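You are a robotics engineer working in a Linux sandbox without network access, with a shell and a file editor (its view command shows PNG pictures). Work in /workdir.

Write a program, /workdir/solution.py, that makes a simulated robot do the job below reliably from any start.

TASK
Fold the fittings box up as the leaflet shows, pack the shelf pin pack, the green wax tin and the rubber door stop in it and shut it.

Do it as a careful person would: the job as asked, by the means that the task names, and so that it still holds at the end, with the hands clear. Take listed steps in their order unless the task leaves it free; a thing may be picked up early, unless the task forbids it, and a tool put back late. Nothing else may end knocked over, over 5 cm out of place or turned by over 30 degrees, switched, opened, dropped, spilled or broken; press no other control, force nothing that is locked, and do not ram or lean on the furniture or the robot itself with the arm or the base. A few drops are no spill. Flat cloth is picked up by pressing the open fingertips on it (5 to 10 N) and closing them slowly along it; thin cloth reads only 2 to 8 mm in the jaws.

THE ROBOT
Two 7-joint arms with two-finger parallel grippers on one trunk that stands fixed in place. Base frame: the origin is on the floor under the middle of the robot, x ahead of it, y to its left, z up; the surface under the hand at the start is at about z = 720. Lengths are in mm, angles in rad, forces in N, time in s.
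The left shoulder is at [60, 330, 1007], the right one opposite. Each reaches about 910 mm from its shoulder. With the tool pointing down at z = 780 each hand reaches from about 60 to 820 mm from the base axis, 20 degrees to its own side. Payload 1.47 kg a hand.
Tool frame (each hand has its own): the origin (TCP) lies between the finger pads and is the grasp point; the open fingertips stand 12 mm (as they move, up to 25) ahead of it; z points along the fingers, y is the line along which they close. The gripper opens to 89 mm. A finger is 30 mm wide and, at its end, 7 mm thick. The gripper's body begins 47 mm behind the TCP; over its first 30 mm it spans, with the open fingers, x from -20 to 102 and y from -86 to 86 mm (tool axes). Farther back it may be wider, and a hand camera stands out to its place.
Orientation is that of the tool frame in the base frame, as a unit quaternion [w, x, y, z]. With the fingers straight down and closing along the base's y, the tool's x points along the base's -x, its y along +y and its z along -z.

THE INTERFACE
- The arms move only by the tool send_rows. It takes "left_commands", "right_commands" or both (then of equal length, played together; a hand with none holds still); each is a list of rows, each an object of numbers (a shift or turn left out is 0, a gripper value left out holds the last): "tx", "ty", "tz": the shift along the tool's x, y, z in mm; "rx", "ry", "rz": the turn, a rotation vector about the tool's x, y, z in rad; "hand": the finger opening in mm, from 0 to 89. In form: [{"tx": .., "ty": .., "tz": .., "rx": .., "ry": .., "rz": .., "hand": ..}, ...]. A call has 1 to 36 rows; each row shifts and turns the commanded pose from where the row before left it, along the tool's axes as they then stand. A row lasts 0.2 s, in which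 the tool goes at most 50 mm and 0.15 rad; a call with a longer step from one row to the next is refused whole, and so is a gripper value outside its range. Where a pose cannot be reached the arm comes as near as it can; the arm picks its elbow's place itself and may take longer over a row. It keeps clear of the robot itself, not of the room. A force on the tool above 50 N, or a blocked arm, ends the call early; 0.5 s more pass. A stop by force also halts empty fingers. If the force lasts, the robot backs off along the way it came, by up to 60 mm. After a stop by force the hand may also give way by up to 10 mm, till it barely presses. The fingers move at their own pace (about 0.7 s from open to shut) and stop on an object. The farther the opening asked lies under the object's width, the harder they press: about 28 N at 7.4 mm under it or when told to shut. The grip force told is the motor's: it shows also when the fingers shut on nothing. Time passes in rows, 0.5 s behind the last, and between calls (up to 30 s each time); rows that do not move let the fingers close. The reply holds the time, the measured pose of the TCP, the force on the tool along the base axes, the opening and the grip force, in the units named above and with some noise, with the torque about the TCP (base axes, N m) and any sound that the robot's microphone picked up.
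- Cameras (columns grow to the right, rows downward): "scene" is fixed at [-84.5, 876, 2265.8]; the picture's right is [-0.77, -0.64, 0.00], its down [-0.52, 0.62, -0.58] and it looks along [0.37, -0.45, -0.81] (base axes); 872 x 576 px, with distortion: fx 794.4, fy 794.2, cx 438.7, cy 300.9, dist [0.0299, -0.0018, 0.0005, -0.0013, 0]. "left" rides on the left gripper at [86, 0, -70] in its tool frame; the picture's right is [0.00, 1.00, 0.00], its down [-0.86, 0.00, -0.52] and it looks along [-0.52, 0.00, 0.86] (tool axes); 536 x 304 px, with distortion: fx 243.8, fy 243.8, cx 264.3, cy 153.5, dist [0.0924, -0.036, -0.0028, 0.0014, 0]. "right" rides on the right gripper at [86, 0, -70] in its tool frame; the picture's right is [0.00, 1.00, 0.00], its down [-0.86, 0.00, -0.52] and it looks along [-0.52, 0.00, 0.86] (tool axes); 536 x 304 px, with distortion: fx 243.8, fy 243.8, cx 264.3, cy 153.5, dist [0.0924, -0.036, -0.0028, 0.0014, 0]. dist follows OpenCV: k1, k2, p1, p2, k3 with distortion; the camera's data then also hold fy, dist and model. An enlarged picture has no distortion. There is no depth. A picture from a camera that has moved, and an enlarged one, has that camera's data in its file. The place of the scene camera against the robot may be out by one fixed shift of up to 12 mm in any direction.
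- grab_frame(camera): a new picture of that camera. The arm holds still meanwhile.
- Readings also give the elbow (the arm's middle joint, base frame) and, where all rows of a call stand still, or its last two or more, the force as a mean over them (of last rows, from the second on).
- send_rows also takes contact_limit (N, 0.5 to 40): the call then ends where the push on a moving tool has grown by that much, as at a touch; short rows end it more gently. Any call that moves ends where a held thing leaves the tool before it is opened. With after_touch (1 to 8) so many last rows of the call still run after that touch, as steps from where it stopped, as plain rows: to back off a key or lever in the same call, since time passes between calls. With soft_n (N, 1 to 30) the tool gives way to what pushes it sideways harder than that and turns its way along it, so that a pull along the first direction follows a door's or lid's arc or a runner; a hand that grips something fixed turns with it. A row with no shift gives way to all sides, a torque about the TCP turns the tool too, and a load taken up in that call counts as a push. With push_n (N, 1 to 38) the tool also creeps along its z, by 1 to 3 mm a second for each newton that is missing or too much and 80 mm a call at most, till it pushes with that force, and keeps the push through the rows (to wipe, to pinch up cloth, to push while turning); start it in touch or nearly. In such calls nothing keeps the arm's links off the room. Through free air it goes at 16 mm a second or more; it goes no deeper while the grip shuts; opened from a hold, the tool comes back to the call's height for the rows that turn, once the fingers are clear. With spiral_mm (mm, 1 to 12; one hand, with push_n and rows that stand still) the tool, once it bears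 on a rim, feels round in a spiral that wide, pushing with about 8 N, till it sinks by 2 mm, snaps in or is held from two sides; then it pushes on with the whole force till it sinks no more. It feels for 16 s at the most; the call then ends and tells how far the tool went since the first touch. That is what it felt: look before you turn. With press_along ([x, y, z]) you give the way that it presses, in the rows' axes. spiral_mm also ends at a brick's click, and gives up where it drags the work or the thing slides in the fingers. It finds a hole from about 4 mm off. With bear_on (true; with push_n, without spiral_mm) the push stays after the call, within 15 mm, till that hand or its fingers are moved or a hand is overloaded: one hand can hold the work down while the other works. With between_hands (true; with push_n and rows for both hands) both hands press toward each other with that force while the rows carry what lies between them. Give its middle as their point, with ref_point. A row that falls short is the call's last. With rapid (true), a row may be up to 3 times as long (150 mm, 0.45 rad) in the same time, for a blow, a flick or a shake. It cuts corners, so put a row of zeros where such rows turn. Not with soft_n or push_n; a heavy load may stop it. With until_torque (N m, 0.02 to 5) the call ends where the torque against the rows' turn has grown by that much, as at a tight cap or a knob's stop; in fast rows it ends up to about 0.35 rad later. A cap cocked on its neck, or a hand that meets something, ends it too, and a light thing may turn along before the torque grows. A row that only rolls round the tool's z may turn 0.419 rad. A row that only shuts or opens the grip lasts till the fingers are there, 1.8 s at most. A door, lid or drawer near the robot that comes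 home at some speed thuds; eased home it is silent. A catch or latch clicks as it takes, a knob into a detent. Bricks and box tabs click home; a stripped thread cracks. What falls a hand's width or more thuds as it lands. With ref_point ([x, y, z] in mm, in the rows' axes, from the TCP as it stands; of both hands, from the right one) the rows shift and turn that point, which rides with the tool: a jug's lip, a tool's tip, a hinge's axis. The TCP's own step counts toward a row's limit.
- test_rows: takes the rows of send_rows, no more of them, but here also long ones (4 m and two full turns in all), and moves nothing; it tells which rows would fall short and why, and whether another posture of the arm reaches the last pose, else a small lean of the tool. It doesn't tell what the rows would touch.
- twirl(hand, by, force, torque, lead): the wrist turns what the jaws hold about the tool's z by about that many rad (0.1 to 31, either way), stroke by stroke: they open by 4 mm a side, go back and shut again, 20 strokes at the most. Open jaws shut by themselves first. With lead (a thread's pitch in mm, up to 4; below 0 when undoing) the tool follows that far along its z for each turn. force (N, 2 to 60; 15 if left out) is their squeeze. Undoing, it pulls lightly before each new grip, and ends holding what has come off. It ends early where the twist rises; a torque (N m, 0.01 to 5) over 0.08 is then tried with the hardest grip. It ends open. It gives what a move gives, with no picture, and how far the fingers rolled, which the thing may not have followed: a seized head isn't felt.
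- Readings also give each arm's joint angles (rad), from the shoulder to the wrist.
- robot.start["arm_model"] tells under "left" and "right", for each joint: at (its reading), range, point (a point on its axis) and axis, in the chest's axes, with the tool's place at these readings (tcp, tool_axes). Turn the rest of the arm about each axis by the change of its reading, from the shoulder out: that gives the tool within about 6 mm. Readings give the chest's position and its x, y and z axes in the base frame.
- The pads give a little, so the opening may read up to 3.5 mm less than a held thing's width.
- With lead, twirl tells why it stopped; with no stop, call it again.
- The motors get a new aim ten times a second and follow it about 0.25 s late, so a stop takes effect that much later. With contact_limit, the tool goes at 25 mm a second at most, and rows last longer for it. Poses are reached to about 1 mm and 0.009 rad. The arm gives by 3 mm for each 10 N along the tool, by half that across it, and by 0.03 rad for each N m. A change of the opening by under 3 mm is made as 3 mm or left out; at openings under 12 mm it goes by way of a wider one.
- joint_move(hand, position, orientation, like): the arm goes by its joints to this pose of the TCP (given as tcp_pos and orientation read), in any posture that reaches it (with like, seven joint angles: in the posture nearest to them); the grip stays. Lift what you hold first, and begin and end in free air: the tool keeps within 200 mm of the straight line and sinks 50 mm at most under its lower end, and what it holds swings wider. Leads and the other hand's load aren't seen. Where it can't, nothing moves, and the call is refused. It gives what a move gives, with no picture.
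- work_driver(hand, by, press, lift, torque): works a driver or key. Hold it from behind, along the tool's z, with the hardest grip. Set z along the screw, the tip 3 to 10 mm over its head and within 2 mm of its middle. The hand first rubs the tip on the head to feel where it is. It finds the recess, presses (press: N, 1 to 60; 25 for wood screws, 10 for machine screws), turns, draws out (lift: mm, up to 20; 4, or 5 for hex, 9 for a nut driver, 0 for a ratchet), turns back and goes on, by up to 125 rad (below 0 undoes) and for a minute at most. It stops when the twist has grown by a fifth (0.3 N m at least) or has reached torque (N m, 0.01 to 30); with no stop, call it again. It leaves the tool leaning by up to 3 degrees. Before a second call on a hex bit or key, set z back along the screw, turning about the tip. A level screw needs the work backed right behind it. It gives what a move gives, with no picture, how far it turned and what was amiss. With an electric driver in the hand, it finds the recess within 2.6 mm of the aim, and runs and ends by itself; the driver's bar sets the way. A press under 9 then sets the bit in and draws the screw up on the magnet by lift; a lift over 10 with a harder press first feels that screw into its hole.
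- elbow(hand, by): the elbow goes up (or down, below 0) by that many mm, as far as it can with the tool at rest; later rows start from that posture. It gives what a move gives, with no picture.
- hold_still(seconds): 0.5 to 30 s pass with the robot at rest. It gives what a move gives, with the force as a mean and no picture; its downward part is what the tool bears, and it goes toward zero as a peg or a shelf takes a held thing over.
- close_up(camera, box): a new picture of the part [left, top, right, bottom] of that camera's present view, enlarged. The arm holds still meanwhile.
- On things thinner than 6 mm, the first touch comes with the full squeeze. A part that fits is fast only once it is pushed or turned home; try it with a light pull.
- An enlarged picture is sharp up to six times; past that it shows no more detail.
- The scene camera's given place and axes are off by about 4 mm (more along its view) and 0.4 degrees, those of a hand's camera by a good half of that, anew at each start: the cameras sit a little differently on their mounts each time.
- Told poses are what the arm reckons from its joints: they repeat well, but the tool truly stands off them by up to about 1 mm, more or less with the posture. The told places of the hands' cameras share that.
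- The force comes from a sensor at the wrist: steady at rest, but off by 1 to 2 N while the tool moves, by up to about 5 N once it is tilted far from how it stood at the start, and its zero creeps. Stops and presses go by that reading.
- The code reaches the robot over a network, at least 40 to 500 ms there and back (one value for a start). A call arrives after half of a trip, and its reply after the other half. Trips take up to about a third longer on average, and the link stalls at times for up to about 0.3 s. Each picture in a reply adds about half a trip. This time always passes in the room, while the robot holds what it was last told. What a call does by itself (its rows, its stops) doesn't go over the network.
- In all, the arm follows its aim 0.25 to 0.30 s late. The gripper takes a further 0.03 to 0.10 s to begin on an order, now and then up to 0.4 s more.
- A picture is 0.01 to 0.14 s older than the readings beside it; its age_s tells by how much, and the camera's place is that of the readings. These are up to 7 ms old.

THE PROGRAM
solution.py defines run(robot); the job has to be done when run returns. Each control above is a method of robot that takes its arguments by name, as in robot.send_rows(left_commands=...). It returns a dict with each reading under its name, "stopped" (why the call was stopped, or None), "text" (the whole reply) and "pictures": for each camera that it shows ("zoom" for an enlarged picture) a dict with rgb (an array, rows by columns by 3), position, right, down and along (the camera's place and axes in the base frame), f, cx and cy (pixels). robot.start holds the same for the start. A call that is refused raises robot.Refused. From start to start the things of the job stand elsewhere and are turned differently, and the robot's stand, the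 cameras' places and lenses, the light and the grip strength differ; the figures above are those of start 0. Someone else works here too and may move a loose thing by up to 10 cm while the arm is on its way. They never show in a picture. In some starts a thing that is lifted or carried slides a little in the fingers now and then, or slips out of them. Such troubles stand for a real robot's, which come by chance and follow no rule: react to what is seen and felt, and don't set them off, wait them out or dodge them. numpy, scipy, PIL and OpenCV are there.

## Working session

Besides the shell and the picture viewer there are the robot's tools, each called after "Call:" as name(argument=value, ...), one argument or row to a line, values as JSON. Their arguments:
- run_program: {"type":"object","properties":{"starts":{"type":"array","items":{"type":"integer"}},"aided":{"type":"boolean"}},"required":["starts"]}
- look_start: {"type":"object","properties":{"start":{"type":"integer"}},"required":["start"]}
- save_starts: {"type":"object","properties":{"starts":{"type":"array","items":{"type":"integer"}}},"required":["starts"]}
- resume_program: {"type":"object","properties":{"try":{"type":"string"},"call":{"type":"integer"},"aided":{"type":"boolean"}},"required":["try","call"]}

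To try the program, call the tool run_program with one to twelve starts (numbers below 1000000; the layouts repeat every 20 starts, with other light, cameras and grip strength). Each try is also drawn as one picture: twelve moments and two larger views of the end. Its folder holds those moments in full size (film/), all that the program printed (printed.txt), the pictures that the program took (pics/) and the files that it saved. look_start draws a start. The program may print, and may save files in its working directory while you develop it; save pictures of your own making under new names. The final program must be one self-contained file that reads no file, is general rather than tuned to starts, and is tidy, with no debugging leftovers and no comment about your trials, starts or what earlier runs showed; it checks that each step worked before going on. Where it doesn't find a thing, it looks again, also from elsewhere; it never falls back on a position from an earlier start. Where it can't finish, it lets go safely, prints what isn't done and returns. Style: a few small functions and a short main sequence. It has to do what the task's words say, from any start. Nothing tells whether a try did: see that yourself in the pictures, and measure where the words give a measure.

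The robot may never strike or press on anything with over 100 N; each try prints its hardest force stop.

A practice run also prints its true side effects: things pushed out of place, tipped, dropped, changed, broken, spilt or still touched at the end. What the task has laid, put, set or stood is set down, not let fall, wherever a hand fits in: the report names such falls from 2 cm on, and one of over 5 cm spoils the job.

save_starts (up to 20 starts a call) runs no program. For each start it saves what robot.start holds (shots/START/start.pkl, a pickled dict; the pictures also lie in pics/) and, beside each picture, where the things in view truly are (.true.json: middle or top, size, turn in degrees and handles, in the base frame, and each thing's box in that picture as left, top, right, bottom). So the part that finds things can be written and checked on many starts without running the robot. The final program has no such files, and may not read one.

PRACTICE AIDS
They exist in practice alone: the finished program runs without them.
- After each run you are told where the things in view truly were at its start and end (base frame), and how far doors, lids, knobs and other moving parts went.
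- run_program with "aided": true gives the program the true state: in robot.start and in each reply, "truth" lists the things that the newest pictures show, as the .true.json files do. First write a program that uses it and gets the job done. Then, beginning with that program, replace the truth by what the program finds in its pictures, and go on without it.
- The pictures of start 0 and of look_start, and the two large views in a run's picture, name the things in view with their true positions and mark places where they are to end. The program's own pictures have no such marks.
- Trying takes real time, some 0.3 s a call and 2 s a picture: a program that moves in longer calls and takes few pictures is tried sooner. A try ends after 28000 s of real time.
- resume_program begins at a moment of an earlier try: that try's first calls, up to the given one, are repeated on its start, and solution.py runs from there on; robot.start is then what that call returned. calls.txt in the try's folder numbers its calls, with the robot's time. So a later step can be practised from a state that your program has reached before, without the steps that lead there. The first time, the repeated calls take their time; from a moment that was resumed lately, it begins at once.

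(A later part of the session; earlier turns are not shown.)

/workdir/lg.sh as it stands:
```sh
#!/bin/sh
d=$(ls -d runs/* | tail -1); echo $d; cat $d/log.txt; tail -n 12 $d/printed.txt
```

Call:
run_program(
  starts=[1],
  aided=true,
)

```text
start 1: the program ran to its end; ended at 156 s after 72 calls; force stops 0; side effects: none; picture: runs/021_start1/film.png
truly, at the start (base frame, mm): fittings box middle [538.0, -135.0, 722.0], turned -157.0 degrees; shelf pin pack middle [634.0, 244.0, 733.0], turned 9.0 degrees; fittings box inside top [539.0, -136.0, 723.0], turned -157.0 degrees; green wax tin middle [458.0, 93.0, 732.0], turned -17.0 degrees; rubber door stop middle [559.0, 119.0, 735.0], turned -4.0 degrees; fittings box right side middle [424.0, -184.0, 722.0], turned to -0.0 degrees (shut 90.0, open 0.0); fittings box inner wall middle [478.0, 3.0, 722.0], turned to 0.0 degrees (shut 90.0, open 0.0); watch cushion middle [433.0, 370.0, 737.0], turned -90.0 degrees; fittings box right front ear middle [384.0, -91.0, 722.0], turned to -0.0 degrees (shut 90.0, open 0.0); fittings box right back ear middle [464.0, -275.0, 722.0], turned to 0.0 degrees (shut 90.0, open 0.0); watch cushion middle [513.0, 370.0, 737.0], turned -90.0 degrees; fittings box wall top middle [488.0, -20.0, 722.0], turned to 0.0 degrees (shut 90.0, open 0.0); fittings box front wall middle [498.0, -44.0, 722.0], turned to -0.0 degrees (shut 90.0, open 0.0); fittings box back wall middle [577.0, -226.0, 722.0], turned to -0.1 degrees (shut 90.0, open 0.0); watch cushion middle [593.0, 370.0, 737.0], turned -90.0 degrees; fittings box left front ear middle [611.0, 8.0, 722.0], turned to -0.0 degrees (shut 90.0, open 0.0)
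truly, at the end (base frame, mm): fittings box middle [517.0, -170.0, 722.0], turned -180.0 degrees; shelf pin pack middle [634.0, 244.0, 733.0], turned 9.0 degrees; fittings box inside top [517.0, -171.0, 723.0], turned -180.0 degrees; green wax tin middle [458.0, 93.0, 732.0], turned -17.0 degrees; rubber door stop middle [559.0, 119.0, 735.0], turned -4.0 degrees; fittings box right back ear middle [438.0, -243.0, 747.0], turned to 90.2 degrees (shut 90.0, open 0.0); fittings box right side middle [412.0, -170.0, 744.0], turned to 82.5 degrees (shut 90.0, open 0.0); fittings box back wall middle [517.0, -269.0, 721.0], turned to -0.0 degrees (shut 90.0, open 0.0); fittings box right lid wing middle [403.0, -366.0, 722.0], turned to 0.0 degrees (shut 90.0, open 0.0); fittings box front wall middle [517.0, -70.0, 722.0], turned to 0.0 degrees (shut 90.0, open 0.0); fittings box wall top middle [516.0, -45.0, 722.0], turned to -0.0 degrees (shut 90.0, open 0.0); fittings box inner wall middle [516.0, -19.0, 722.0], turned to -0.0 degrees (shut 90.0, open 0.0); fittings box lid middle [517.0, -363.0, 721.0], turned to 0.0 degrees (shut 90.0, open 0.0); fittings box left front ear middle [628.0, -68.0, 742.0], turned to -10.7 degrees (shut 90.0, open 0.0); fittings box left side middle [623.0, -169.0, 744.0], turned to 77.0 degrees (shut 90.0, open 0.0); fittings box right front ear middle [394.0, -75.0, 741.0], turned to -39.3 degrees (shut 90.0, open 0.0)
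truly, parts that move: fittings box right side turns from 90 (shut) to 0 (open) degrees: -0 at the start, -0 to 160.8 on the way, 82.5 at the end; fittings box inner wall turns from 90 (shut) to 0 (open) degrees: 0 at the start, 0 to 0 on the way, -0 at the end; fittings box right front ear turns from 90 (shut) to 0 (open) degrees: -0 at the start, -78.3 to -0 on the way, -39.3 at the end; fittings box right back ear turns from 90 (shut) to 0 (open) degrees: 0 at the start, -78.2 to 171.7 on the way, 90.2 at the end; fittings box wall top turns from 90 (shut) to 0 (open) degrees: 0 at the start, 0 to 0 on the way, -0 at the end; fittings box front wall turns from 90 (shut) to 0 (open) degrees: -0 at the start, -0 to -0 on the way, 0 at the end; fittings box back wall turns from 90 (shut) to 0 (open) degrees: -0.1 at the start, -0.1 to 0.2 on the way, -0 at the end; fittings box left front ear turns from 90 (shut) to 0 (open) degrees: -0 at the start, -23.7 to -0 on the way, -10.7 at the end
```

```bash
cd /workdir && ./lg.sh | sed 's/L \[.*\] w 0.0 g ...... *R/R/' | cut -c1-230
```

```text
runs/021_start1
hold L [-25.4 -54.9   3.4] F [-0.4 -0.2 35.8] w 0.0 g 22.7 R [112.4 -11.8 332.5] F [ 0.1 -0.   0. ] w 88.9 g 0.0  [7] t 12.1 box [538.0, -135.0, 721.0] -157.0 0 | 
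down L [-25.4 -54.9   3.4] F [-0.4  0.1 35.5] w 0.0 g 22.1 R [157.9  19.7   0.8] F [2.8 0.1 7.8] w 0.0 g 21.8  [11] t 24.3 box [538.0, -135.0, 721.0] -157.0 0 | 
press L [-25.4 -55.1   3.4] F [-6.4 -0.  36.6] w 0.0 g 22.3 R [152.   19.6   1.1] F [11.6  0.3  3.9] w 0.0 g 21.4  [13] t 27.9 box [538.0, -135.0, 721.0] -157.0 0 | 
press L [-25.4 -55.1   3.4] F [-6.4 -0.  36.5] w 0.0 g 22.1 R [151.6  19.7   1.1] F [14.3  0.3  5.5] w 0.0 g 21.6  [14] t 29.2 box [538.0, -135.0, 721.0] -157.0 0 | 
45 L [-25.5 -55.1   3.4] F [-6.4 -0.1 36.5] w 0.0 g 22.3 R [141.3  20.3  28.8] F [12.7  0.9  4.9] w 0.0 g 20.9  [15] t 32.9 box [538.0, -135.0, 721.0] -156.0 0 | Rside=39.3
170 L [-25.6 -55.1   3.4] F [-0.6  0.7 35.1] w 0.0 g 22.2 R [71.3 19.1 15.1] F [ 9.5  0.1 17. ] w 0.0 g 21.2  [16] t 38.8 box [539.0, -135.0, 721.0] -156.0 0 | Rside=160.3 Rfront_ear=-74.8 Rback_ear=-74.7
squash L [-25.6 -55.1   3.4] F [-0.7  0.9 34.8] w 0.0 g 22.4 R [71.1 19.1 14.8] F [ 9.4 -1.1 18.8] w 0.0 g 21.6  [17] t 40.1 box [539.0, -135.0, 721.0] -156.0 0 | Rside=160.8 Rfront_ear=-78.3 Rback_ear=-78.2
off L [-25.6 -55.    3.3] F [-0.5  0.3 35.5] w 0.0 g 22.4 R [133.7  19.   65.7] F [-0.1  0.   0.1] w 0.0 g 21.5  [18] t 44.2 box [539.0, -135.0, 721.0] -156.0 0 | Rside=87.6 Rfront_ear=-39.4 Rback_ear=-39.4
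released L [-26.2 -55.4 123.2] F [-0.1  0.  -0.2] w 0.0 g 22.6 R [133.4  19.1  65.2] F [-0.1  0.   0.1] w 0.0 g 21.1  [19] t 47.4 box [539.0, -135.0, 722.0] -156.0 0 | Rside=87.6 Rfront_ear=-39.4 Rback_ear=-39.4
pinched L [-25.8 -55.9 123.3] F [-0.  -0.1 -0.1] w 0.0 g 23.0 R [102.4  19.7  19.6] F [ 2.2 -0.1  5.7] w 2.8 g 24.8  [22] t 54.5 box [539.0, -134.0, 722.0] -156.0 0 | Rside=87.5 Rfront_ear=-39.4 Rback_ear=-39.4
moved L [-24.8 -96.6 123.3] F [ 0.   0.  -0.1] w 0.0 g 22.8 R [101.6  20.3  19.6] F [-1.4 -0.5  3.2] w 3.1 g 25.5  [23] t 57.5 box [517.0, -169.0, 722.0] -180.0 0 | Rside=87.0 Rfront_ear=-39.4 Rback_ear=-39.4
let go L [-24.8 -96.5 123.3] F [-0.1 -0.1 -0.1] w 0.0 g 23.0 R [105.6  20.2  80.6] F [ 0.  -0.2 -0.2] w 24.8 g 0.0  [24] t 61.0 box [516.0, -169.0, 722.0] -180.0 0 | Rside=86.9 Rfront_ear=-39.4 Rback_ear=-39.4
hold L [ 25.6 -54.9   3.4] F [ 0.7 -1.5 35.4] w 0.0 g 22.8 R [-153.4   29.5  110.8] F [ 0.   0.  -0.2] w 0.0 g 22.5  [31] t 73.2 box [516.0, -169.0, 721.0] -180.0 0 | Rside=86.9 Rfront_ear=-39.4 Rback_ear=-39.4
down L [ 25.6 -54.9   3.4] F [ 0.4 -1.3 35.1] w 0.0 g 22.5 R [-158.4   19.5    1.8] F [3.4 0.1 7. ] w 0.0 g 22.8  [34] t 78.1 box [516.0, -169.0, 721.0] -180.0 0 | Rside=86.9 Rfront_ear=-39.4 Rback_ear=-39.4
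press L [ 25.5 -54.9   3.3] F [ 6.2 -0.6 35.7] w 0.0 g 22.0 R [-152.5   20.1    2.2] F [-9.3  0.6  2.6] w 0.0 g 22.8  [36] t 81.3 box [516.0, -169.0, 721.0] -180.0 0 | Rside=86.9 Rfront_ear=-39.4 Rback_ear=-39.4
press L [ 25.6 -54.9   3.3] F [ 6.2 -0.7 36. ] w 0.0 g 22.2 R [-151.9   20.3    2.1] F [-13.4   1.1   0.7] w 0.0 g 22.6  [37] t 82.8 box [516.0, -169.0, 721.0] -180.0 0 | Rside=86.9 Rfront_ear=-39.4 Rback_ear=-39.4
press L [ 25.8 -54.8   3.3] F [ 6.2 -0.8 36. ] w 0.0 g 22.2 R [-151.5   20.9    2. ] F [-14.3   1.2   0.4] w 0.0 g 22.4  [38] t 84.1 box [516.0, -169.0, 721.0] -180.0 0 | Rside=86.9 Rfront_ear=-39.4 Rback_ear=-39.4
45 L [ 26.  -54.7   3.3] F [ 7.  -1.8 36.8] w 0.0 g 22.7 R [-139.2   21.6   31.3] F [-12.5   1.1   5.5] w 0.0 g 22.7  [39] t 87.8 box [516.0, -169.0, 721.0] 180.0 0 | Rside=86.9 Rfront_ear=-39.4 Rback_ear=-39.4 Lside=41.9
170 L [ 26.  -54.8   3.5] F [ 0.1 -0.5 34.9] w 0.0 g 22.4 R [-76.8  20.2  22.5] F [-1.4  1.3 18.5] w 0.0 g 22.9  [40] t 93.7 box [516.0, -169.0, 721.0] 180.0 0 | Rside=86.9 Rfront_ear=-39.4 Rback_ear=-39.4 Lfront_ear=-23.7 Lside=1
off L [ 26.  -54.8   3.3] F [ 0.8 -0.8 35.5] w 0.0 g 22.6 R [-134.2   20.6   68. ] F [ 0.2  0.1 -0.1] w 0.0 g 22.0  [41] t 98.0 box [516.0, -169.0, 721.0] 180.0 0 | Rside=86.9 Rfront_ear=-39.4 Rback_ear=-39.4 Lfront_ear=-10.7 Lsid
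released L [ 26.7 -54.7 123.3] F [-0.2  0.2  0.1] w 0.0 g 22.2 R [-134.5   20.6   66.9] F [ 0.2  0.1 -0.1] w 0.0 g 23.1  [42] t 100.9 box [516.0, -169.0, 722.0] 180.0 0 | Rside=86.9 Rfront_ear=-39.4 Rback_ear=-39.4 Lfront_ear=-10.
EARS
hold L [ -0.1 -54.7   3.6] F [-0.6 -0.  13.7] w 0.0 g 22.4 R [-134.4   20.6   67.1] F [ 0.1  0.1 -0.1] w 0.0 g 22.7  [47] t 107.7 box [516.0, -169.0, 721.0] 180.0 0 | Rside=86.9 Rfront_ear=-39.4 Rback_ear=-39.4 Lfront_ear=-10.7 Ls
 R [-139.1   87.5   14.5] F [0.1 0.  0.1] w 0.0 g 22.8  [50] t 113.0 box [516.0, -169.0, 721.0] 180.0 0 | Rside=86.9 Rfront_ear=-39.4 Rback_ear=-39.4 Lfront_ear=-10.7 Lside=77.8 Lback_ear=-10.7
 R [-134.9   96.8   14.7] F [ 0.2 -0.1  0. ] w 0.0 g 22.7  [51] t 114.3 box [516.0, -169.0, 721.0] 180.0 0 | Rside=86.9 Rfront_ear=-39.4 Rback_ear=-39.4 Lfront_ear=-10.7 Lside=77.8 Lback_ear=-10.7
 R [-126.8  104.1   14.1] F [-0.1 -0.2  0. ] w 0.0 g 23.4  [52] t 115.6 box [516.0, -169.0, 721.0] 180.0 0 | Rside=86.9 Rfront_ear=-39.4 Rback_ear=-39.4 Lfront_ear=-10.7 Lside=77.8 Lback_ear=-4.7
 R [-116.8  109.8   13.6] F [-0.3 -0.1 -0.1] w 0.0 g 22.8  [53] t 116.9 box [516.0, -169.0, 721.0] 180.0 0 | Rside=86.9 Rfront_ear=-39.4 Rback_ear=-39.4 Lfront_ear=-10.7 Lside=83.9 Lback_ear=5.7
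 R [-108.9  112.2   14.4] F [-0.6 -0.4  0. ] w 0.0 g 22.1  [54] t 118.2 box [516.0, -169.0, 721.0] 180.0 0 | Rside=86.9 Rfront_ear=-39.4 Rback_ear=-39.4 Lfront_ear=-10.7 Lside=88.4 Lback_ear=13.5
 R [-104.5  111.5   14.1] F [-1.1 -0.1 -0.1] w 10.8 g 0.1  [55] t 119.2 box [516.0, -169.0, 721.0] 180.0 0 | Rside=86.9 Rfront_ear=-39.4 Rback_ear=-39.4 Lfront_ear=-10.7 Lside=90.2 Lback_ear=29.0
 R [-103.1  109.7   14.4] F [-0.9  0.4  0.2] w 26.2 g 0.1  [56] t 120.9 box [516.0, -169.0, 721.0] 180.0 0 | Rside=86.9 Rfront_ear=-39.4 Rback_ear=-39.4 Lfront_ear=-10.7 Lside=90.1 Lback_ear=43.0
 R [-102.7  105.2   14.3] F [-0.4  0.8  0.5] w 42.3 g 0.0  [57] t 122.0 box [516.0, -169.0, 721.0] 180.0 0 | Rside=86.9 Rfront_ear=-39.4 Rback_ear=-39.4 Lfront_ear=-10.7 Lside=89.6 Lback_ear=60.2
 R [-103.2   98.4   14.4] F [0.1 0.8 0.3] w 57.7 g 0.1  [58] t 123.0 box [516.0, -169.0, 721.0] 180.0 0 | Rside=86.9 Rfront_ear=-39.4 Rback_ear=-39.4 Lfront_ear=-10.7 Lside=87.2 Lback_ear=75.6
 R [-97.   89.4  14.5] F [-0.3  0.5  0.6] w 57.7 g 0.0  [59] t 124.3 box [516.0, -169.0, 721.0] 180.0 0 | Rside=86.9 Rfront_ear=-39.4 Rback_ear=-39.4 Lfront_ear=-10.7 Lside=83.9 Lback_ear=90.4
 R [-93.2  79.4  14.3] F [0.1 0.5 0.2] w 54.2 g 0.7  [60] t 125.6 box [516.0, -169.0, 721.0] 180.0 0 | Rside=86.9 Rfront_ear=-39.4 Rback_ear=-39.4 Lfront_ear=-10.7 Lside=82.3 Lback_ear=105.8
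 R [-92.3  69.2  14.7] F [0.1 0.7 0. ] w 51.4 g 0.1  [61] t 126.9 box [516.0, -169.0, 721.0] 180.0 0 | Rside=86.9 Rfront_ear=-39.4 Rback_ear=-39.4 Lfront_ear=-10.7 Lside=80.4 Lback_ear=120.1
 R [-95.   57.6  14.6] F [0.6 0.1 0. ] w 51.4 g 0.5  [62] t 128.4 box [516.0, -169.0, 721.0] 180.0 0 | Rside=86.9 Rfront_ear=-39.4 Rback_ear=-39.4 Lfront_ear=-10.7 Lside=77.4 Lback_ear=134.3
 R [-84.9  43.7  14.5] F [-0.6  0.3  0.2] w 36.0 g 0.9  [63] t 129.9 box [516.0, -169.0, 721.0] 180.0 0 | Rside=86.9 Rfront_ear=-39.4 Rback_ear=-39.4 Lfront_ear=-10.7 Lside=88.2 Lback_ear=141.3
 R [-91.1  43.7  14.6] F [-1.  -0.8  0. ] w 22.4 g 1.0  [64] t 131.0 box [515.0, -169.0, 721.0] 180.0 0 | Rside=86.9 Rfront_ear=-39.4 Rback_ear=-39.4 Lfront_ear=-10.7 Lside=89.4 Lback_ear=156.7
 R [-97.5  44.2  14.3] F [-0.4  0.1  0.7] w 10.8 g 0.9  [65] t 132.6 box [515.0, -169.0, 721.0] 180.0 0 | Rside=86.9 Rfront_ear=-39.4 Rback_ear=-39.4 Lfront_ear=-10.7 Lside=88.5 Lback_ear=170.5
off R [-100.9   96.3   74.6] F [ 0.2  0.2 -0.1] w 56.7 g 0.1  [66] t 136.9 box [516.0, -170.0, 721.0] -180.0 0 | Rside=86.9 Rfront_ear=-39.4 Rback_ear=-39.4 Lfront_ear=-10.7 Lside=77.0 Lback_ear=89.9
pinch R [96.2 44.3 13. ] F [ 1.7 -1.6 -0.7] w 10.5 g 1.8  [69] t 148.4 box [517.0, -170.0, 721.0] -180.0 0 | Rside=93.0 Rfront_ear=-39.3 Rback_ear=171.7 Lfront_ear=-10.7 Lside=77.0 Lback_ear=89.9
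off R [100.5  96.6  74.3] F [-0.2 -0.1  0.1] w 57.0 g 0.0  [70] t 152.7 box [517.0, -170.0, 721.0] -180.0 0 | Rside=82.5 Rfront_ear=-39.3 Rback_ear=90.2 Lfront_ear=-10.7 Lside=77.0 Lback_ear=89.9
released L [ -1.2 -54.6 124.5] F [-0.5  0.2 -0.2] w 0.0 g 22.8 R [100.2  96.5  74.1] F [-0.2  0.1  0. ] w 57.0 g 0.2  [71] t 155.4 box [517.0, -170.0, 722.0] -180.0 0 | Rside=82.5 Rfront_ear=-39.3 Rback_ear=90.2 Lfront_ear=-10.7 L
```

```bash
cd /workdir && cat dev/arm.py && cat dev/dbg.py
```

```text
import numpy as np
import cv2
from dataclasses import dataclass, replace
from scipy.spatial.transform import Rotation

TABLE = 720.0
X, Y, Z = np.eye(3)
HANDS = ('left', 'right')
JOINT_STIFFNESS = np.array([1500., 1500., 1000., 1000., 1000., 800., 800.])   # N m / rad
TOOL_GIVE = np.diag([0.15, 0.15, 0.3])                                        # mm / N
PAD_WIDTH, PAD_THICK = 31.0, 7.0


class Trouble(Exception):
    """A step did not come off."""


def vec(*a):
    return np.array(a, float)


def unit(v):
    return np.asarray(v, float) / np.linalg.norm(v)


def turn(axis, degrees):
    return Rotation.from_rotvec(unit(axis) * np.radians(degrees)).as_matrix()


def sincos(degrees):
    return np.sin(np.radians(degrees)), np.cos(np.radians(degrees))


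def wrap(degrees, middle=0.0):
    return (degrees - middle + 180.0) % 360.0 - 180.0 + middle


def finger_reach(gap):
    """How far the fingertips stand ahead of the TCP at this opening."""
    return np.sqrt(55.0 ** 2 - (gap / 2 - 9) ** 2) - 30.0


def tool_axes(heading, lean):
    """Fingers down, camera side toward heading, top leaning by lean (degrees toward x and y)."""
    upright = turn(Z, heading) @ np.diag([1., -1., -1.])
    return Rotation.from_rotvec(np.radians([-lean[1], lean[0], 0])).as_matrix() @ upright


@dataclass
class Pose:
    tip: np.ndarray      # the point midway between the fingertips
    heading: float
    lean: np.ndarray
    gap: float

    @property
    def axes(self):
        return tool_axes(self.heading, self.lean)

    @property
    def tcp(self):
        return self.tip - self.axes[:, 2] * finger_reach(self.gap)

    def shifted(self, by):
        return replace(self, tip=self.tip + by)

    def toward(self, other, t):
        return Pose(*(a + (b - a) * t for a, b in zip(vars(self).values(), vars(other).values())))


class Arms:
    """Both arms, moved along ways of poses."""

    def __init__(self, robot):
        self.robot, self.last = robot, robot.start
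        self.model = MODEL or robot.start['arm_model']
        self.aim, self.zero = {}, {hand: np.zeros(3) for hand in HANDS}
        for hand in HANDS:
            self.resync(hand)

    def call(self, control, **arguments):
        reply = getattr(self.robot, control)(**arguments)
        if 'left_tcp_pos' in reply:
            self.last = reply
        return reply

    def heading(self, hand, degrees):
        """The same heading, in the range through which this wrist can roll."""
        return wrap(degrees, 32.0 if hand == 'right' else -32.0)

    def measured(self, hand):
        w, x, y, z = self.last[hand + '_orientation']
        axes = Rotation.from_quat([x, y, z, w]).as_matrix()
        up, gap = -axes[:, 2], self.last[hand + '_opening']
        lean = up[:2] / max(np.hypot(*up[:2]), 1e-9) * np.degrees(np.arccos(min(up[2], 1.0)))
        ahead = tool_axes(0, lean).T @ axes[:, 0]
        heading = self.heading(hand, np.degrees(np.arctan2(-ahead[1], ahead[0])))
        return Pose(self.last[hand + '_tcp_pos'] + axes[:, 2] * finger_reach(gap), heading, lean, gap)

    def force(self, hand):
        return self.last[hand + '_wrist_force'] - self.zero[hand]

    def tare(self, hand, pose):
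        """Come to rest at a pose in free air and take the force and the pose read there as true."""
        self.move({hand: [pose] * 3}, pace=10)
        self.zero[hand] = np.array(self.last[hand + '_wrist_force'])
        self.resync(hand)

    def resync(self, hand):
        now = self.measured(hand)
        gap = self.aim[hand].gap if hand in self.aim else now.gap
        self.aim[hand] = replace(now, gap=gap).shifted(now.axes[:, 2] * (finger_reach(gap) - finger_reach(now.gap)))

    def give(self, hand):
        """The tool's shift for each newton that acts on it (3 x 3), in the present posture."""
        model = self.model[hand]
        moved, shift, points, axes = np.eye(3), np.zeros(3), [], []
        for angle, at, point, axis in zip(self.last[hand + '_joint angles'], model['at'], model['point'], model['axis']):
            points.append(moved @ point + shift)
            axes.append(moved @ axis)
            step = turn(axes[-1], np.degrees(angle - at))
            moved, shift = step @ moved, step @ (shift - points[-1]) + points[-1]
        levers = np.cross(axes, moved @ model['tcp'] + shift - np.array(points))
        tool = self.aim[hand].axes
        return levers.T @ (levers / JOINT_STIFFNESS[:, None]) / 1000 + tool @ TOOL_GIVE @ tool.T

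    def pushing(self, hand, pose, force):
        """The pose to ask for so that the tool stands at pose while it pushes with force."""
        return pose.shifted(self.give(hand) @ force)

    def steps(self, hand, way, pace, spin):
        here, out = self.aim[hand], []
        for there in way:
            angle = Rotation.from_matrix(here.axes.T @ there.axes).magnitude()
            angle = max(angle, np.radians(abs(there.heading - here.heading)))
            n = int(max(np.linalg.norm(there.tcp - here.tcp) / pace, angle / spin, 0)) + 1
            out += [here.toward(there, (i + 1) / n) for i in range(n)]
            here = there
        return out

    def row(self, here, there):
        shift = here.axes.T @ (there.tcp - here.tcp)
        spin = Rotation.from_matrix(here.axes.T @ there.axes).as_rotvec()
        return dict(zip(('tx', 'ty', 'tz', 'rx', 'ry', 'rz', 'hand'),
                        map(float, (*shift, *spin, np.clip(there.gap, 0, 89)))))

    def move(self, ways, pace=35.0, spin=0.125, **options):
        """Take each named hand through its poses. Returns why it was stopped, or None."""
        plans = {hand: [self.aim[hand]] + self.steps(hand, way, pace, spin) for hand, way in ways.items()}
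        count = max(map(len, plans.values()))
        for first in range(0, count - 1, 36):
            rows = {}
            for hand, plan in plans.items():
                part = (plan + plan[-1:] * count)[first:min(first + 37, count)]
                rows[hand + '_commands'] = [self.row(a, b) for a, b in zip(part, part[1:])]
                self.aim[hand] = part[-1]
            reply = self.call('send_rows', **rows, **options)
            if reply['stopped']:
                for hand in HANDS:
                    self.resync(hand)
                return reply['stopped']
            for hand in plans:
                self.check_reached(hand)
        return None

    def check_reached(self, hand):
        is_at, aim = self.measured(hand), self.aim[hand]
        miss = is_at.tcp - aim.tcp - self.give(hand) @ self.force(hand)
        if np.linalg.norm(miss) > 12 or Rotation.from_matrix(is_at.axes.T @ aim.axes).magnitude() > 0.1:
            self.resync(hand)
            raise Trouble(f'the {hand} hand cannot reach {aim.tip.round()}')

# ---------------- development only ----------------
import json, pickle, os
_log = open('log.txt', 'w')
_print = print
def print(*a, **k): _print(*a, file=_log, flush=True, **k)
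np.set_printoptions(precision=1, suppress=True, linewidth=220)
TRUTH = {}
NCALL = [0]
_call = Arms.call
def _note(r):
    for t in r.get('truth') or []: TRUTH[t['name']] = t
def call(self, control, **kw):
    r = _call(self, control, **kw); _note(r); NCALL[0] += 1
    if r.get('stopped'): print('STOP', r['stopped'])
    for l in r['text'].split('\n'):
        if l.startswith('sound') and 'none' not in l.lower() or 'short' in l: print('   >>', l[:300])
    return r
Arms.call = call
def angles():
    return ' '.join(f"{k[13:].replace('right ', 'R').replace('left ', 'L').replace(' ', '_')}={t['now']}" for k, t in TRUTH.items() if 'now' in t and 'fittings' in k and abs(t['now']) > 0.5)
def state(a, tag=''):
    t = TRUTH['fittings box']
    print(tag, f'[{NCALL[0]}] t', a.last['t'], 'box', t['centre'], t['yaw'], t['tilt'], '|', angles())
def rep(a, box, tag='', hands=HANDS):
    s = ''
    for h in hands:
        m = a.measured(h)
        s += f"{h[0].upper()} {box.local(m.tip)} F {box.axes.T @ a.force(h)} w {m.gap} g {a.last[h + '_grasp_force']} "
    state(a, f'{tag} {s}')
def scene_zoom(a, p, r=230):
    c = (a.robot.start.get('pictures') or {}).get('scene') or SCENE
    d = np.array(p) - c['position']; z = d @ c['along']
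    u, v, k = c['f'] * (d @ c['right']) / z + c['cx'], c['f'] * (d @ c['down']) / z + c['cy'], c['f'] * r / z
    box = np.clip([u - 1.5 * k, v - k, u + 1.5 * k, v + k], 0, [872, 576, 872, 576])
    return a.call('close_up', camera='scene', box=[int(b) for b in box])
SCENE = {'position': [291.8, -829.3, 1334.7], 'right': [0.9293, -0.3693, 0.0], 'down': [-0.2001, -0.5035, -0.8405], 'along': [0.3104, 0.7811, -0.5418], 'f': 704.0, 'cx': 438.7, 'cy': 300.9}
MODEL = {'left': {'at': [0.68801, -0.26267, -0.24958, 2.12476, -0.0672, 1.27252, -2.67507], 'range': [[-3.05433, 3.05433], [-2.02458, 2.05949], [-3.05433, 3.05433], [-0.05236, 3.15905], [-3.05433, 3.05433], [-1.65806, 3.10669], [-3.05433, 3.05433]], 'point': [[60.0, 330.0, 0.0], [60.0, 330.0, 0.0], [1.2, 378.3, 282.9], [47.4, 357.1, 296.2], [362.5, 204.4, 269.4], [362.5, 204.4, 269.4], [430.3, 170.2, 172.4]], 'axis': [[0.0, 0.0, -1.0], [0.635, 0.7725, 0.0], [0.2006, -0.1649, -0.9657], [0.431, 0.9001, -0.0641], [-0.8537, 0.4298, 0.294], [0.4497, 0.8932, 0.0001], [0.0001, -0.0001, 1.0]], 'slides': [False, False, False, False, False, False, False], 'tcp': [430.3, 170.2, 22.6], 'tool_axes': [[-1.0, -0.0001, 0.0001], [-0.0001, 1.0, 0.0001], [-0.0001, 0.0001, -1.0]]}, 'right': {'at': [1.47533, -0.43825, -0.86446, 2.01638, -0.33179, 1.42558, -2.43386], 'range': [[-3.05433, 3.05433], [-2.02458, 2.05949], [-3.05433, 3.05433], [-0.05236, 3.15905], [-3.05433, 3.05433], [-1.65806, 3.10669], [-3.05433, 3.05433]], 'point': [[60.0, -330.0, 0.0], [60.0, -330.0, 0.0], [48.1, -453.8, 265.3], [90.8, -426.9, 279.8], [372.5, -218.5, 303.7], [372.5, -218.5, 303.7], [430.4, -168.9, 207.0]], 'axis': [[0.0, 0.0, 1.0], [-0.9954, 0.0954, 0.0], [-0.0405, -0.4224, 0.9055], [-0.5804, 0.7476, 0.3228], [0.7513, 0.6445, -0.1418], [-0.651, 0.759, 0.0003],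 [0.0021, 0.0022, -1.0]], 'slides': [False, False, False, False, False, False, False], 'tcp': [430.7, -168.5, 57.2], 'tool_axes': [[-1.0, -0.0012, -0.0021], [-0.0012, 1.0, 0.0022], [0.0021, 0.0022, -1.0]]}}
```

```bash
cd /workdir && cat dev/fold.py && cat dev/e9.py && cat mk.sh lg.sh && ls runs | tail -5
```

```text
class Box:
    """Where the blank lies: the middle of its floor and the turn of its axes."""

    def __init__(self, x, y, yaw):
        self.origin, self.yaw, self.axes = vec(x, y, TABLE), yaw, turn(Z, yaw)

    def world(self, p):
        return self.origin + self.axes @ p

    def local(self, p):
        return self.axes.T @ (p - self.origin)


def stance(arms, hand, box, point, heading, lean=(0, 0), gap=0.0, by=(0, 0, 0)):
    """The pose, from the box's axes, that brings the spot `by` (tool axes, from the tips' middle) to point."""
    pose = Pose(box.world(vec(*point)), arms.heading(hand, heading + box.yaw), (box.axes @ vec(*lean, 0))[:2], gap)
    return pose.shifted(-pose.axes @ vec(*by))


def travel(arms, targets, height=110.0):
    """Up, across and down to the poses."""
    ways = {}
    for hand, there in targets.items():
        here = arms.aim[hand]
        top = max(TABLE + height, there.tip[2])
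        ways[hand] = [here.shifted(Z * max(0, top - here.tip[2])), there.shifted(Z * (top - there.tip[2])), there]
    if arms.move(ways):
        raise Trouble('a hand met something on its way')


def bear(arms, hand, force):
    """Shift the aim of a hand that is in touch till it pushes with force."""
    for _ in range(3):
        lacking = force + arms.force(hand)
        if np.linalg.norm(lacking) < 2.5:
            break
        arms.move({hand: [arms.pushing(hand, arms.aim[hand], lacking)] * 3}, pace=4)


def hold(arms, hand, box, point, heading, lean, press):
    pose = stance(arms, hand, box, (*point, 3), heading, lean)
    pose = pose.shifted(Z * (abs(pose.axes[2, :2]) @ (PAD_WIDTH / 2 - 2, PAD_THICK - 1)))
    travel(arms, {hand: pose.shifted(Z * 20)})
    arms.tare(hand, pose.shifted(Z * 5))
    arms.move({hand: [pose, *[arms.pushing(hand, pose, -min(press, 15) * Z)] * 3]}, pace=4)
    bear(arms, hand, -press * Z)


def release(arms, hand, height=60):
    at = replace(arms.measured(hand), gap=arms.aim[hand].gap)
    arms.move({hand: [at.shifted(Z * 1), at.shifted(Z * 4), at.shifted(Z * height)]}, pace=15)


def fold_panel(a, h, box, hinge, out, L, heading, upto, holder, N=15, f=3.5, log=False, squash=0):
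    hinge, U = vec(*hinge, 0), box.axes @ vec(*out, 0)
    base = stance(a, h, box, hinge, heading).shifted(U * 5.5)
    def at(s, z, Fs=0, Fz=0): return a.pushing(h, base.shifted(U * s + Z * z), U * Fs + Z * Fz)
    travel(a, {h: at(L + 6, 20)})
    a.tare(h, at(L + 6, 5))
    a.move({h: [at(L + 6, 0, 0, -4)] * 3}, pace=4); rep(a, box, 'down')
    base = base.shifted(Z * (a.measured(h).tip - base.tip)[2])
    held = a.aim[holder]
    a.move({h: [at(L, 0, -3, -3)]}, pace=2)
    a.move({h: [at(L, 0, -N, -2)] * 3, holder: [a.pushing(holder, held, U * N * 0.55)]}, pace=2); rep(a, box, 'press')
    for _ in range(3):
        lack = N - U @ a.force(h)
        if lack < 1.5: break
        base = base.shifted(-U * (U @ a.give(h) @ U) * lack)
        a.move({h: [at(L, 0, -N, -2)] * 3}, pace=2); rep(a, box, 'press')
    slack = U @ (a.measured(h).tip - base.tip) - L
    def way(t):
        s, c = sincos(t)
        k = np.clip((t - 42) / 25, 0, 1)
        n = np.clip((85 - t) / 40, 0, 1)
        ft = f * min(1, t / 15)
        if t < 90: p = (L * c + 1.5 * s, 1.5 + L * s - 1.5 * c - 9 * k)
        else: p = ((L - 9) * c + 1.5 * s, 1.5 + (L - 9) * s - 1.5 * c)
        return at(p[0] + slack * (1 - n * c), p[1] - slack * n * s, -N * n * c - ft * s, -N * n * s + ft * c)
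    ts = [t for t in [5, 10, 15, 20, 28, 35, 45, 55, 65, 80, 90, 105, 120, 130, 140, 150, 160, 170] if t < upto - 2] + [upto]
    if log:
        for t in ts:
            a.move({h: [way(t)] * 2, **({holder: [held]} if t == 55 else {})}, pace=3); rep(a, box, t)
    else:
        a.move({h: [way(t) for t in ts if t <= 45] + [way(45)]}, pace=3); rep(a, box, 45)
        a.move({h: [way(t) for t in ts if t > 45] + [way(upto)], holder: [held]}, pace=4); rep(a, box, upto)
    if squash:
        for _ in range(3):
            lack = squash - a.force(h)[2]
            if lack < 2.5: break
            a.move({h: [a.pushing(h, a.aim[h], -Z * lack)] * 3}, pace=3); rep(a, box, 'squash')
    back = [way(t) for t in range(int(upto), 84, -10)]
    a.move({h: back + [at(25 + slack, L - 5), at(28 + slack, L + 20)]}, pace=8); rep(a, box, 'off')


def shift_box(a, h, box, to, side):
    s, c = sincos(side)
    def grip(b, r, gap, up=0): return stance(a, h, b, (101.5 + r * c, 20, 1.5 + r * s + up), 90, (90 - side, 0), gap)
    travel(a, {h: grip(box, 70, 25)})
    a.tare(h, grip(box, 18, 25))
    a.move({h: [grip(box, 18, 12)] * 2 + [grip(box, 18, 0)] * 4}); rep(a, box, 'pinched')
    n = 10
    mid = [Box(*(box.origin + (to.origin - box.origin) * i / n)[:2], box.yaw + wrap(to.yaw - box.yaw) * i / n) for i in range(1, n + 1)]
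    a.move({h: [grip(b, 18, 0) for b in mid] + [grip(to, 18, 0)] * 2}, pace=10, spin=0.06); rep(a, to, 'moved')
    a.move({h: [grip(to, 18, 25)] * 4 + [grip(to, 80, 25)]}, pace=15); rep(a, to, 'let go')


def finger_shape(gap, side):
    """Corners of one finger in tool axes, from the point between the fingertips."""
    pad = [(x * 14, side * (gap / 2 + y), z) for x in (-1, 1) for y in (0, 6) for z in (0, -30)]
    return np.array(pad + [(x * 8, side * (gap / 2 + 13), -12) for x in (-1, 1)])


def fold_ear(a, h, box, sx, sy, heading, last_gap=12, log=False):
    root, inward, along = vec(sx * 101.5, sy * 73.5, 0), vec(-sx, 0, 0), vec(0, sy, 0)
    base = stance(a, h, box, (0, 0, 0), heading)
    tool = box.axes.T @ base.axes
    side = np.sign(tool[:, 1] @ inward)
    def way(t, z=14, off=0):
        gap = np.interp(t, [20, 75, 135], [0, 58, 50])
        st, ct = sincos(t)
        d, n = along * ct + inward * st, -along * st + inward * ct
        corners = (finger_shape(gap, side) if t > 0 else np.r_[finger_shape(0, 1), finger_shape(0, -1)]) @ tool.T
        middle = tool[:, 1] * side * (gap / 2 + 3) * (t > 0)
        p = root + d * 36 - n * (1.5 + off + ((corners - middle) @ n).max()) - middle
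        return replace(base.shifted(box.axes @ (p + Z * z)), gap=gap)
    def pinch(gap):
        return replace(base.shifted(box.axes @ (root - along * 30 + inward * (gap / 2 - 0.5) + Z * 14)), gap=gap)
    travel(a, {h: way(-50, z=70, off=4)})
    a.tare(h, way(-50, off=4))
    path = [way(t) for t in range(-45, 136, 15)] + [pinch(36), pinch(24), pinch(last_gap)]
    if log:
        for p in path: a.move({h: [p] * 2}, pace=8); rep(a, box, '', [h])
    else:
        a.move({h: path + path[-1:] * 2}, pace=8); rep(a, box, 'pinch', [h])
    a.move({h: [pinch(24), pinch(36)] + [way(t) for t in (135, 120, 105, 90, 80)] + [way(80, z=75)]}, pace=10); rep(a, box, 'off', [h])


def roll_front(a, h, box, holder, heading, N=10, log=False):
    U = box.axes @ -Y
    base = stance(a, h, box, (0, -76.5, 0), heading)
    L = 94.5
    def at(s, z, Fs=0, Fz=0): return a.pushing(h, base.shifted(U * (s + 5.5) + Z * z), U * Fs + Z * Fz)
    travel(a, {h: at(L + 7, 20)})
    a.tare(h, at(L + 7, 5))
    a.move({h: [at(L + 7, 0, 0, -4)] * 3}, pace=4); rep(a, box, 'down')
    dz = (a.measured(h).tip - base.tip)[2]
    base = base.shifted(Z * dz)
    held = a.aim[holder]
    a.move({h: [at(L, 0, -3, -3)]}, pace=2)
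    a.move({h: [at(L, 0, -N, -2)] * 3, holder: [a.pushing(holder, held, U * N * 0.5)]}, pace=2); rep(a, box, 'press')
    for _ in range(3):
        lack = N - U @ a.force(h)
        if lack < 1.5: break
        base = base.shifted(-U * (U @ a.give(h) @ U) * lack)
        a.move({h: [at(L, 0, -N, -2)] * 3}, pace=2); rep(a, box, 'press')
    slack = U @ (a.measured(h).tip - base.tip) - L - 5.5
    def way(t):
        s, c = sincos(t)
        k = np.clip((t - 35) / 25, 0, 1)
        n = np.clip((65 - t) / 30, 0, 1)
        ft = 2 * min(1, t / 15)
        return at(L * c + 1.5 * s + slack * (1 - n * c), 1.5 + L * s - 1.5 * c - 14 * k - slack * n * s, -N * n * c - ft * s, -N * n * s + ft * c)
    def leaned(y, z, lean, gap, push=0):
        """The inner edge of the inner finger's tip at (y, z)."""
        s, c = sincos(lean)
        p = stance(a, h, box, (0, y - gap / 2 * c, z + dz - gap / 2 * s), heading, (0, -lean), gap)
        return a.pushing(h, p, -U * push)
    def over(b):
        sh, ch = sincos(b / 2); s, c = sincos(b)
        y, z = -76.5 + 6.8 * sh + 32 * s - 1.5 * c, 46.5 + 6.8 * ch + 32 * c + 1.5 * s
        if b < 90:
            k = np.clip(1 - b / 60, 0, 1)
            return leaned(y - 5 * k, z - 3 * k, 33, 45, 3)
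        zo = np.interp(b, [90, 120, 150, 180], [28, 22, 17, 14.5])
        return leaned(y, z, np.degrees(np.arctan2(z - zo, y + 78)), np.hypot(z - zo, y + 78), np.interp(b, [90, 150], [3, 7]))
    path = [(t, way(t)) for t in (5, 10, 15, 20, 28, 35, 45, 55, 65, 75)] + [(f'b{b}', over(b)) for b in (0, 20, 40, 60, 75, 90, 105, 120, 135, 150, 160, 170, 180)]
    for t, p in path:
        a.move({h: [p] * 2}, pace=4, spin=0.06); rep(a, box, t, [h])
        if t in ('b0', 'b90', 'b135', 'b180'): scene_zoom(a, box.origin, 160)
    a.move({h: [replace(p, gap=0)] * 5}); rep(a, box, 'squeeze', [h])
    return held


def tbox():
    t = TRUTH['fittings box']
    return Box(*t['centre'][:2], t['yaw'])
def ang(n): return TRUTH['fittings box ' + n]['now']
def run(robot):
    a = Arms(robot); _note(robot.start)
    box = Box(538, -134.7, -156.6)
    scene_zoom(a, box.origin)
    hold(a, 'left', box, (-25, -55), 0, (0, -25), 36); rep(a, box, 'hold')
    fold_panel(a, 'right', box, (101.5, 20), (1, 0), 45.5, 90, 170, 'left', squash=20)
    release(a, 'left', 120); rep(a, box, 'released')
    to = Box(515, -170, 180)
    shift_box(a, 'right', tbox(), to, ang('right side'))
    scene_zoom(a, to.origin)
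    box = tbox()
    travel(a, {'right': stance(a, 'right', box, (-155, 30, 110), 90)})
    hold(a, 'left', box, (25, -55), 0, (0, -25), 36); rep(a, box, 'hold')
    fold_panel(a, 'right', box, (-101.5, 20), (-1, 0), 45.5, 90, 170, 'left', squash=20)
    release(a, 'left', 120); rep(a, box, 'released')
    scene_zoom(a, to.origin)
    print('EARS')
    assert ang('left side') > 60
    box = tbox()
    hold(a, 'left', box, (0, -55), 0, (0, -25), 15); rep(a, box, 'hold')
    fold_ear(a, 'right', box, -1, 1, 90, log=True)
    fold_ear(a, 'right', box, 1, 1, 90)
    release(a, 'left', 120); rep(a, box, 'released')
    scene_zoom(a, to.origin)
#!/bin/sh
cat dev/arm.py dev/dbg.py dev/fold.py dev/$1.py > solution.py && python3 -m py_compile solution.py
#!/bin/sh
d=$(ls -d runs/* | tail -1); echo $d; cat $d/log.txt; tail -n 12 $d/printed.txt
017_start1
018_start1
019_start1
020_start1
021_start1
```

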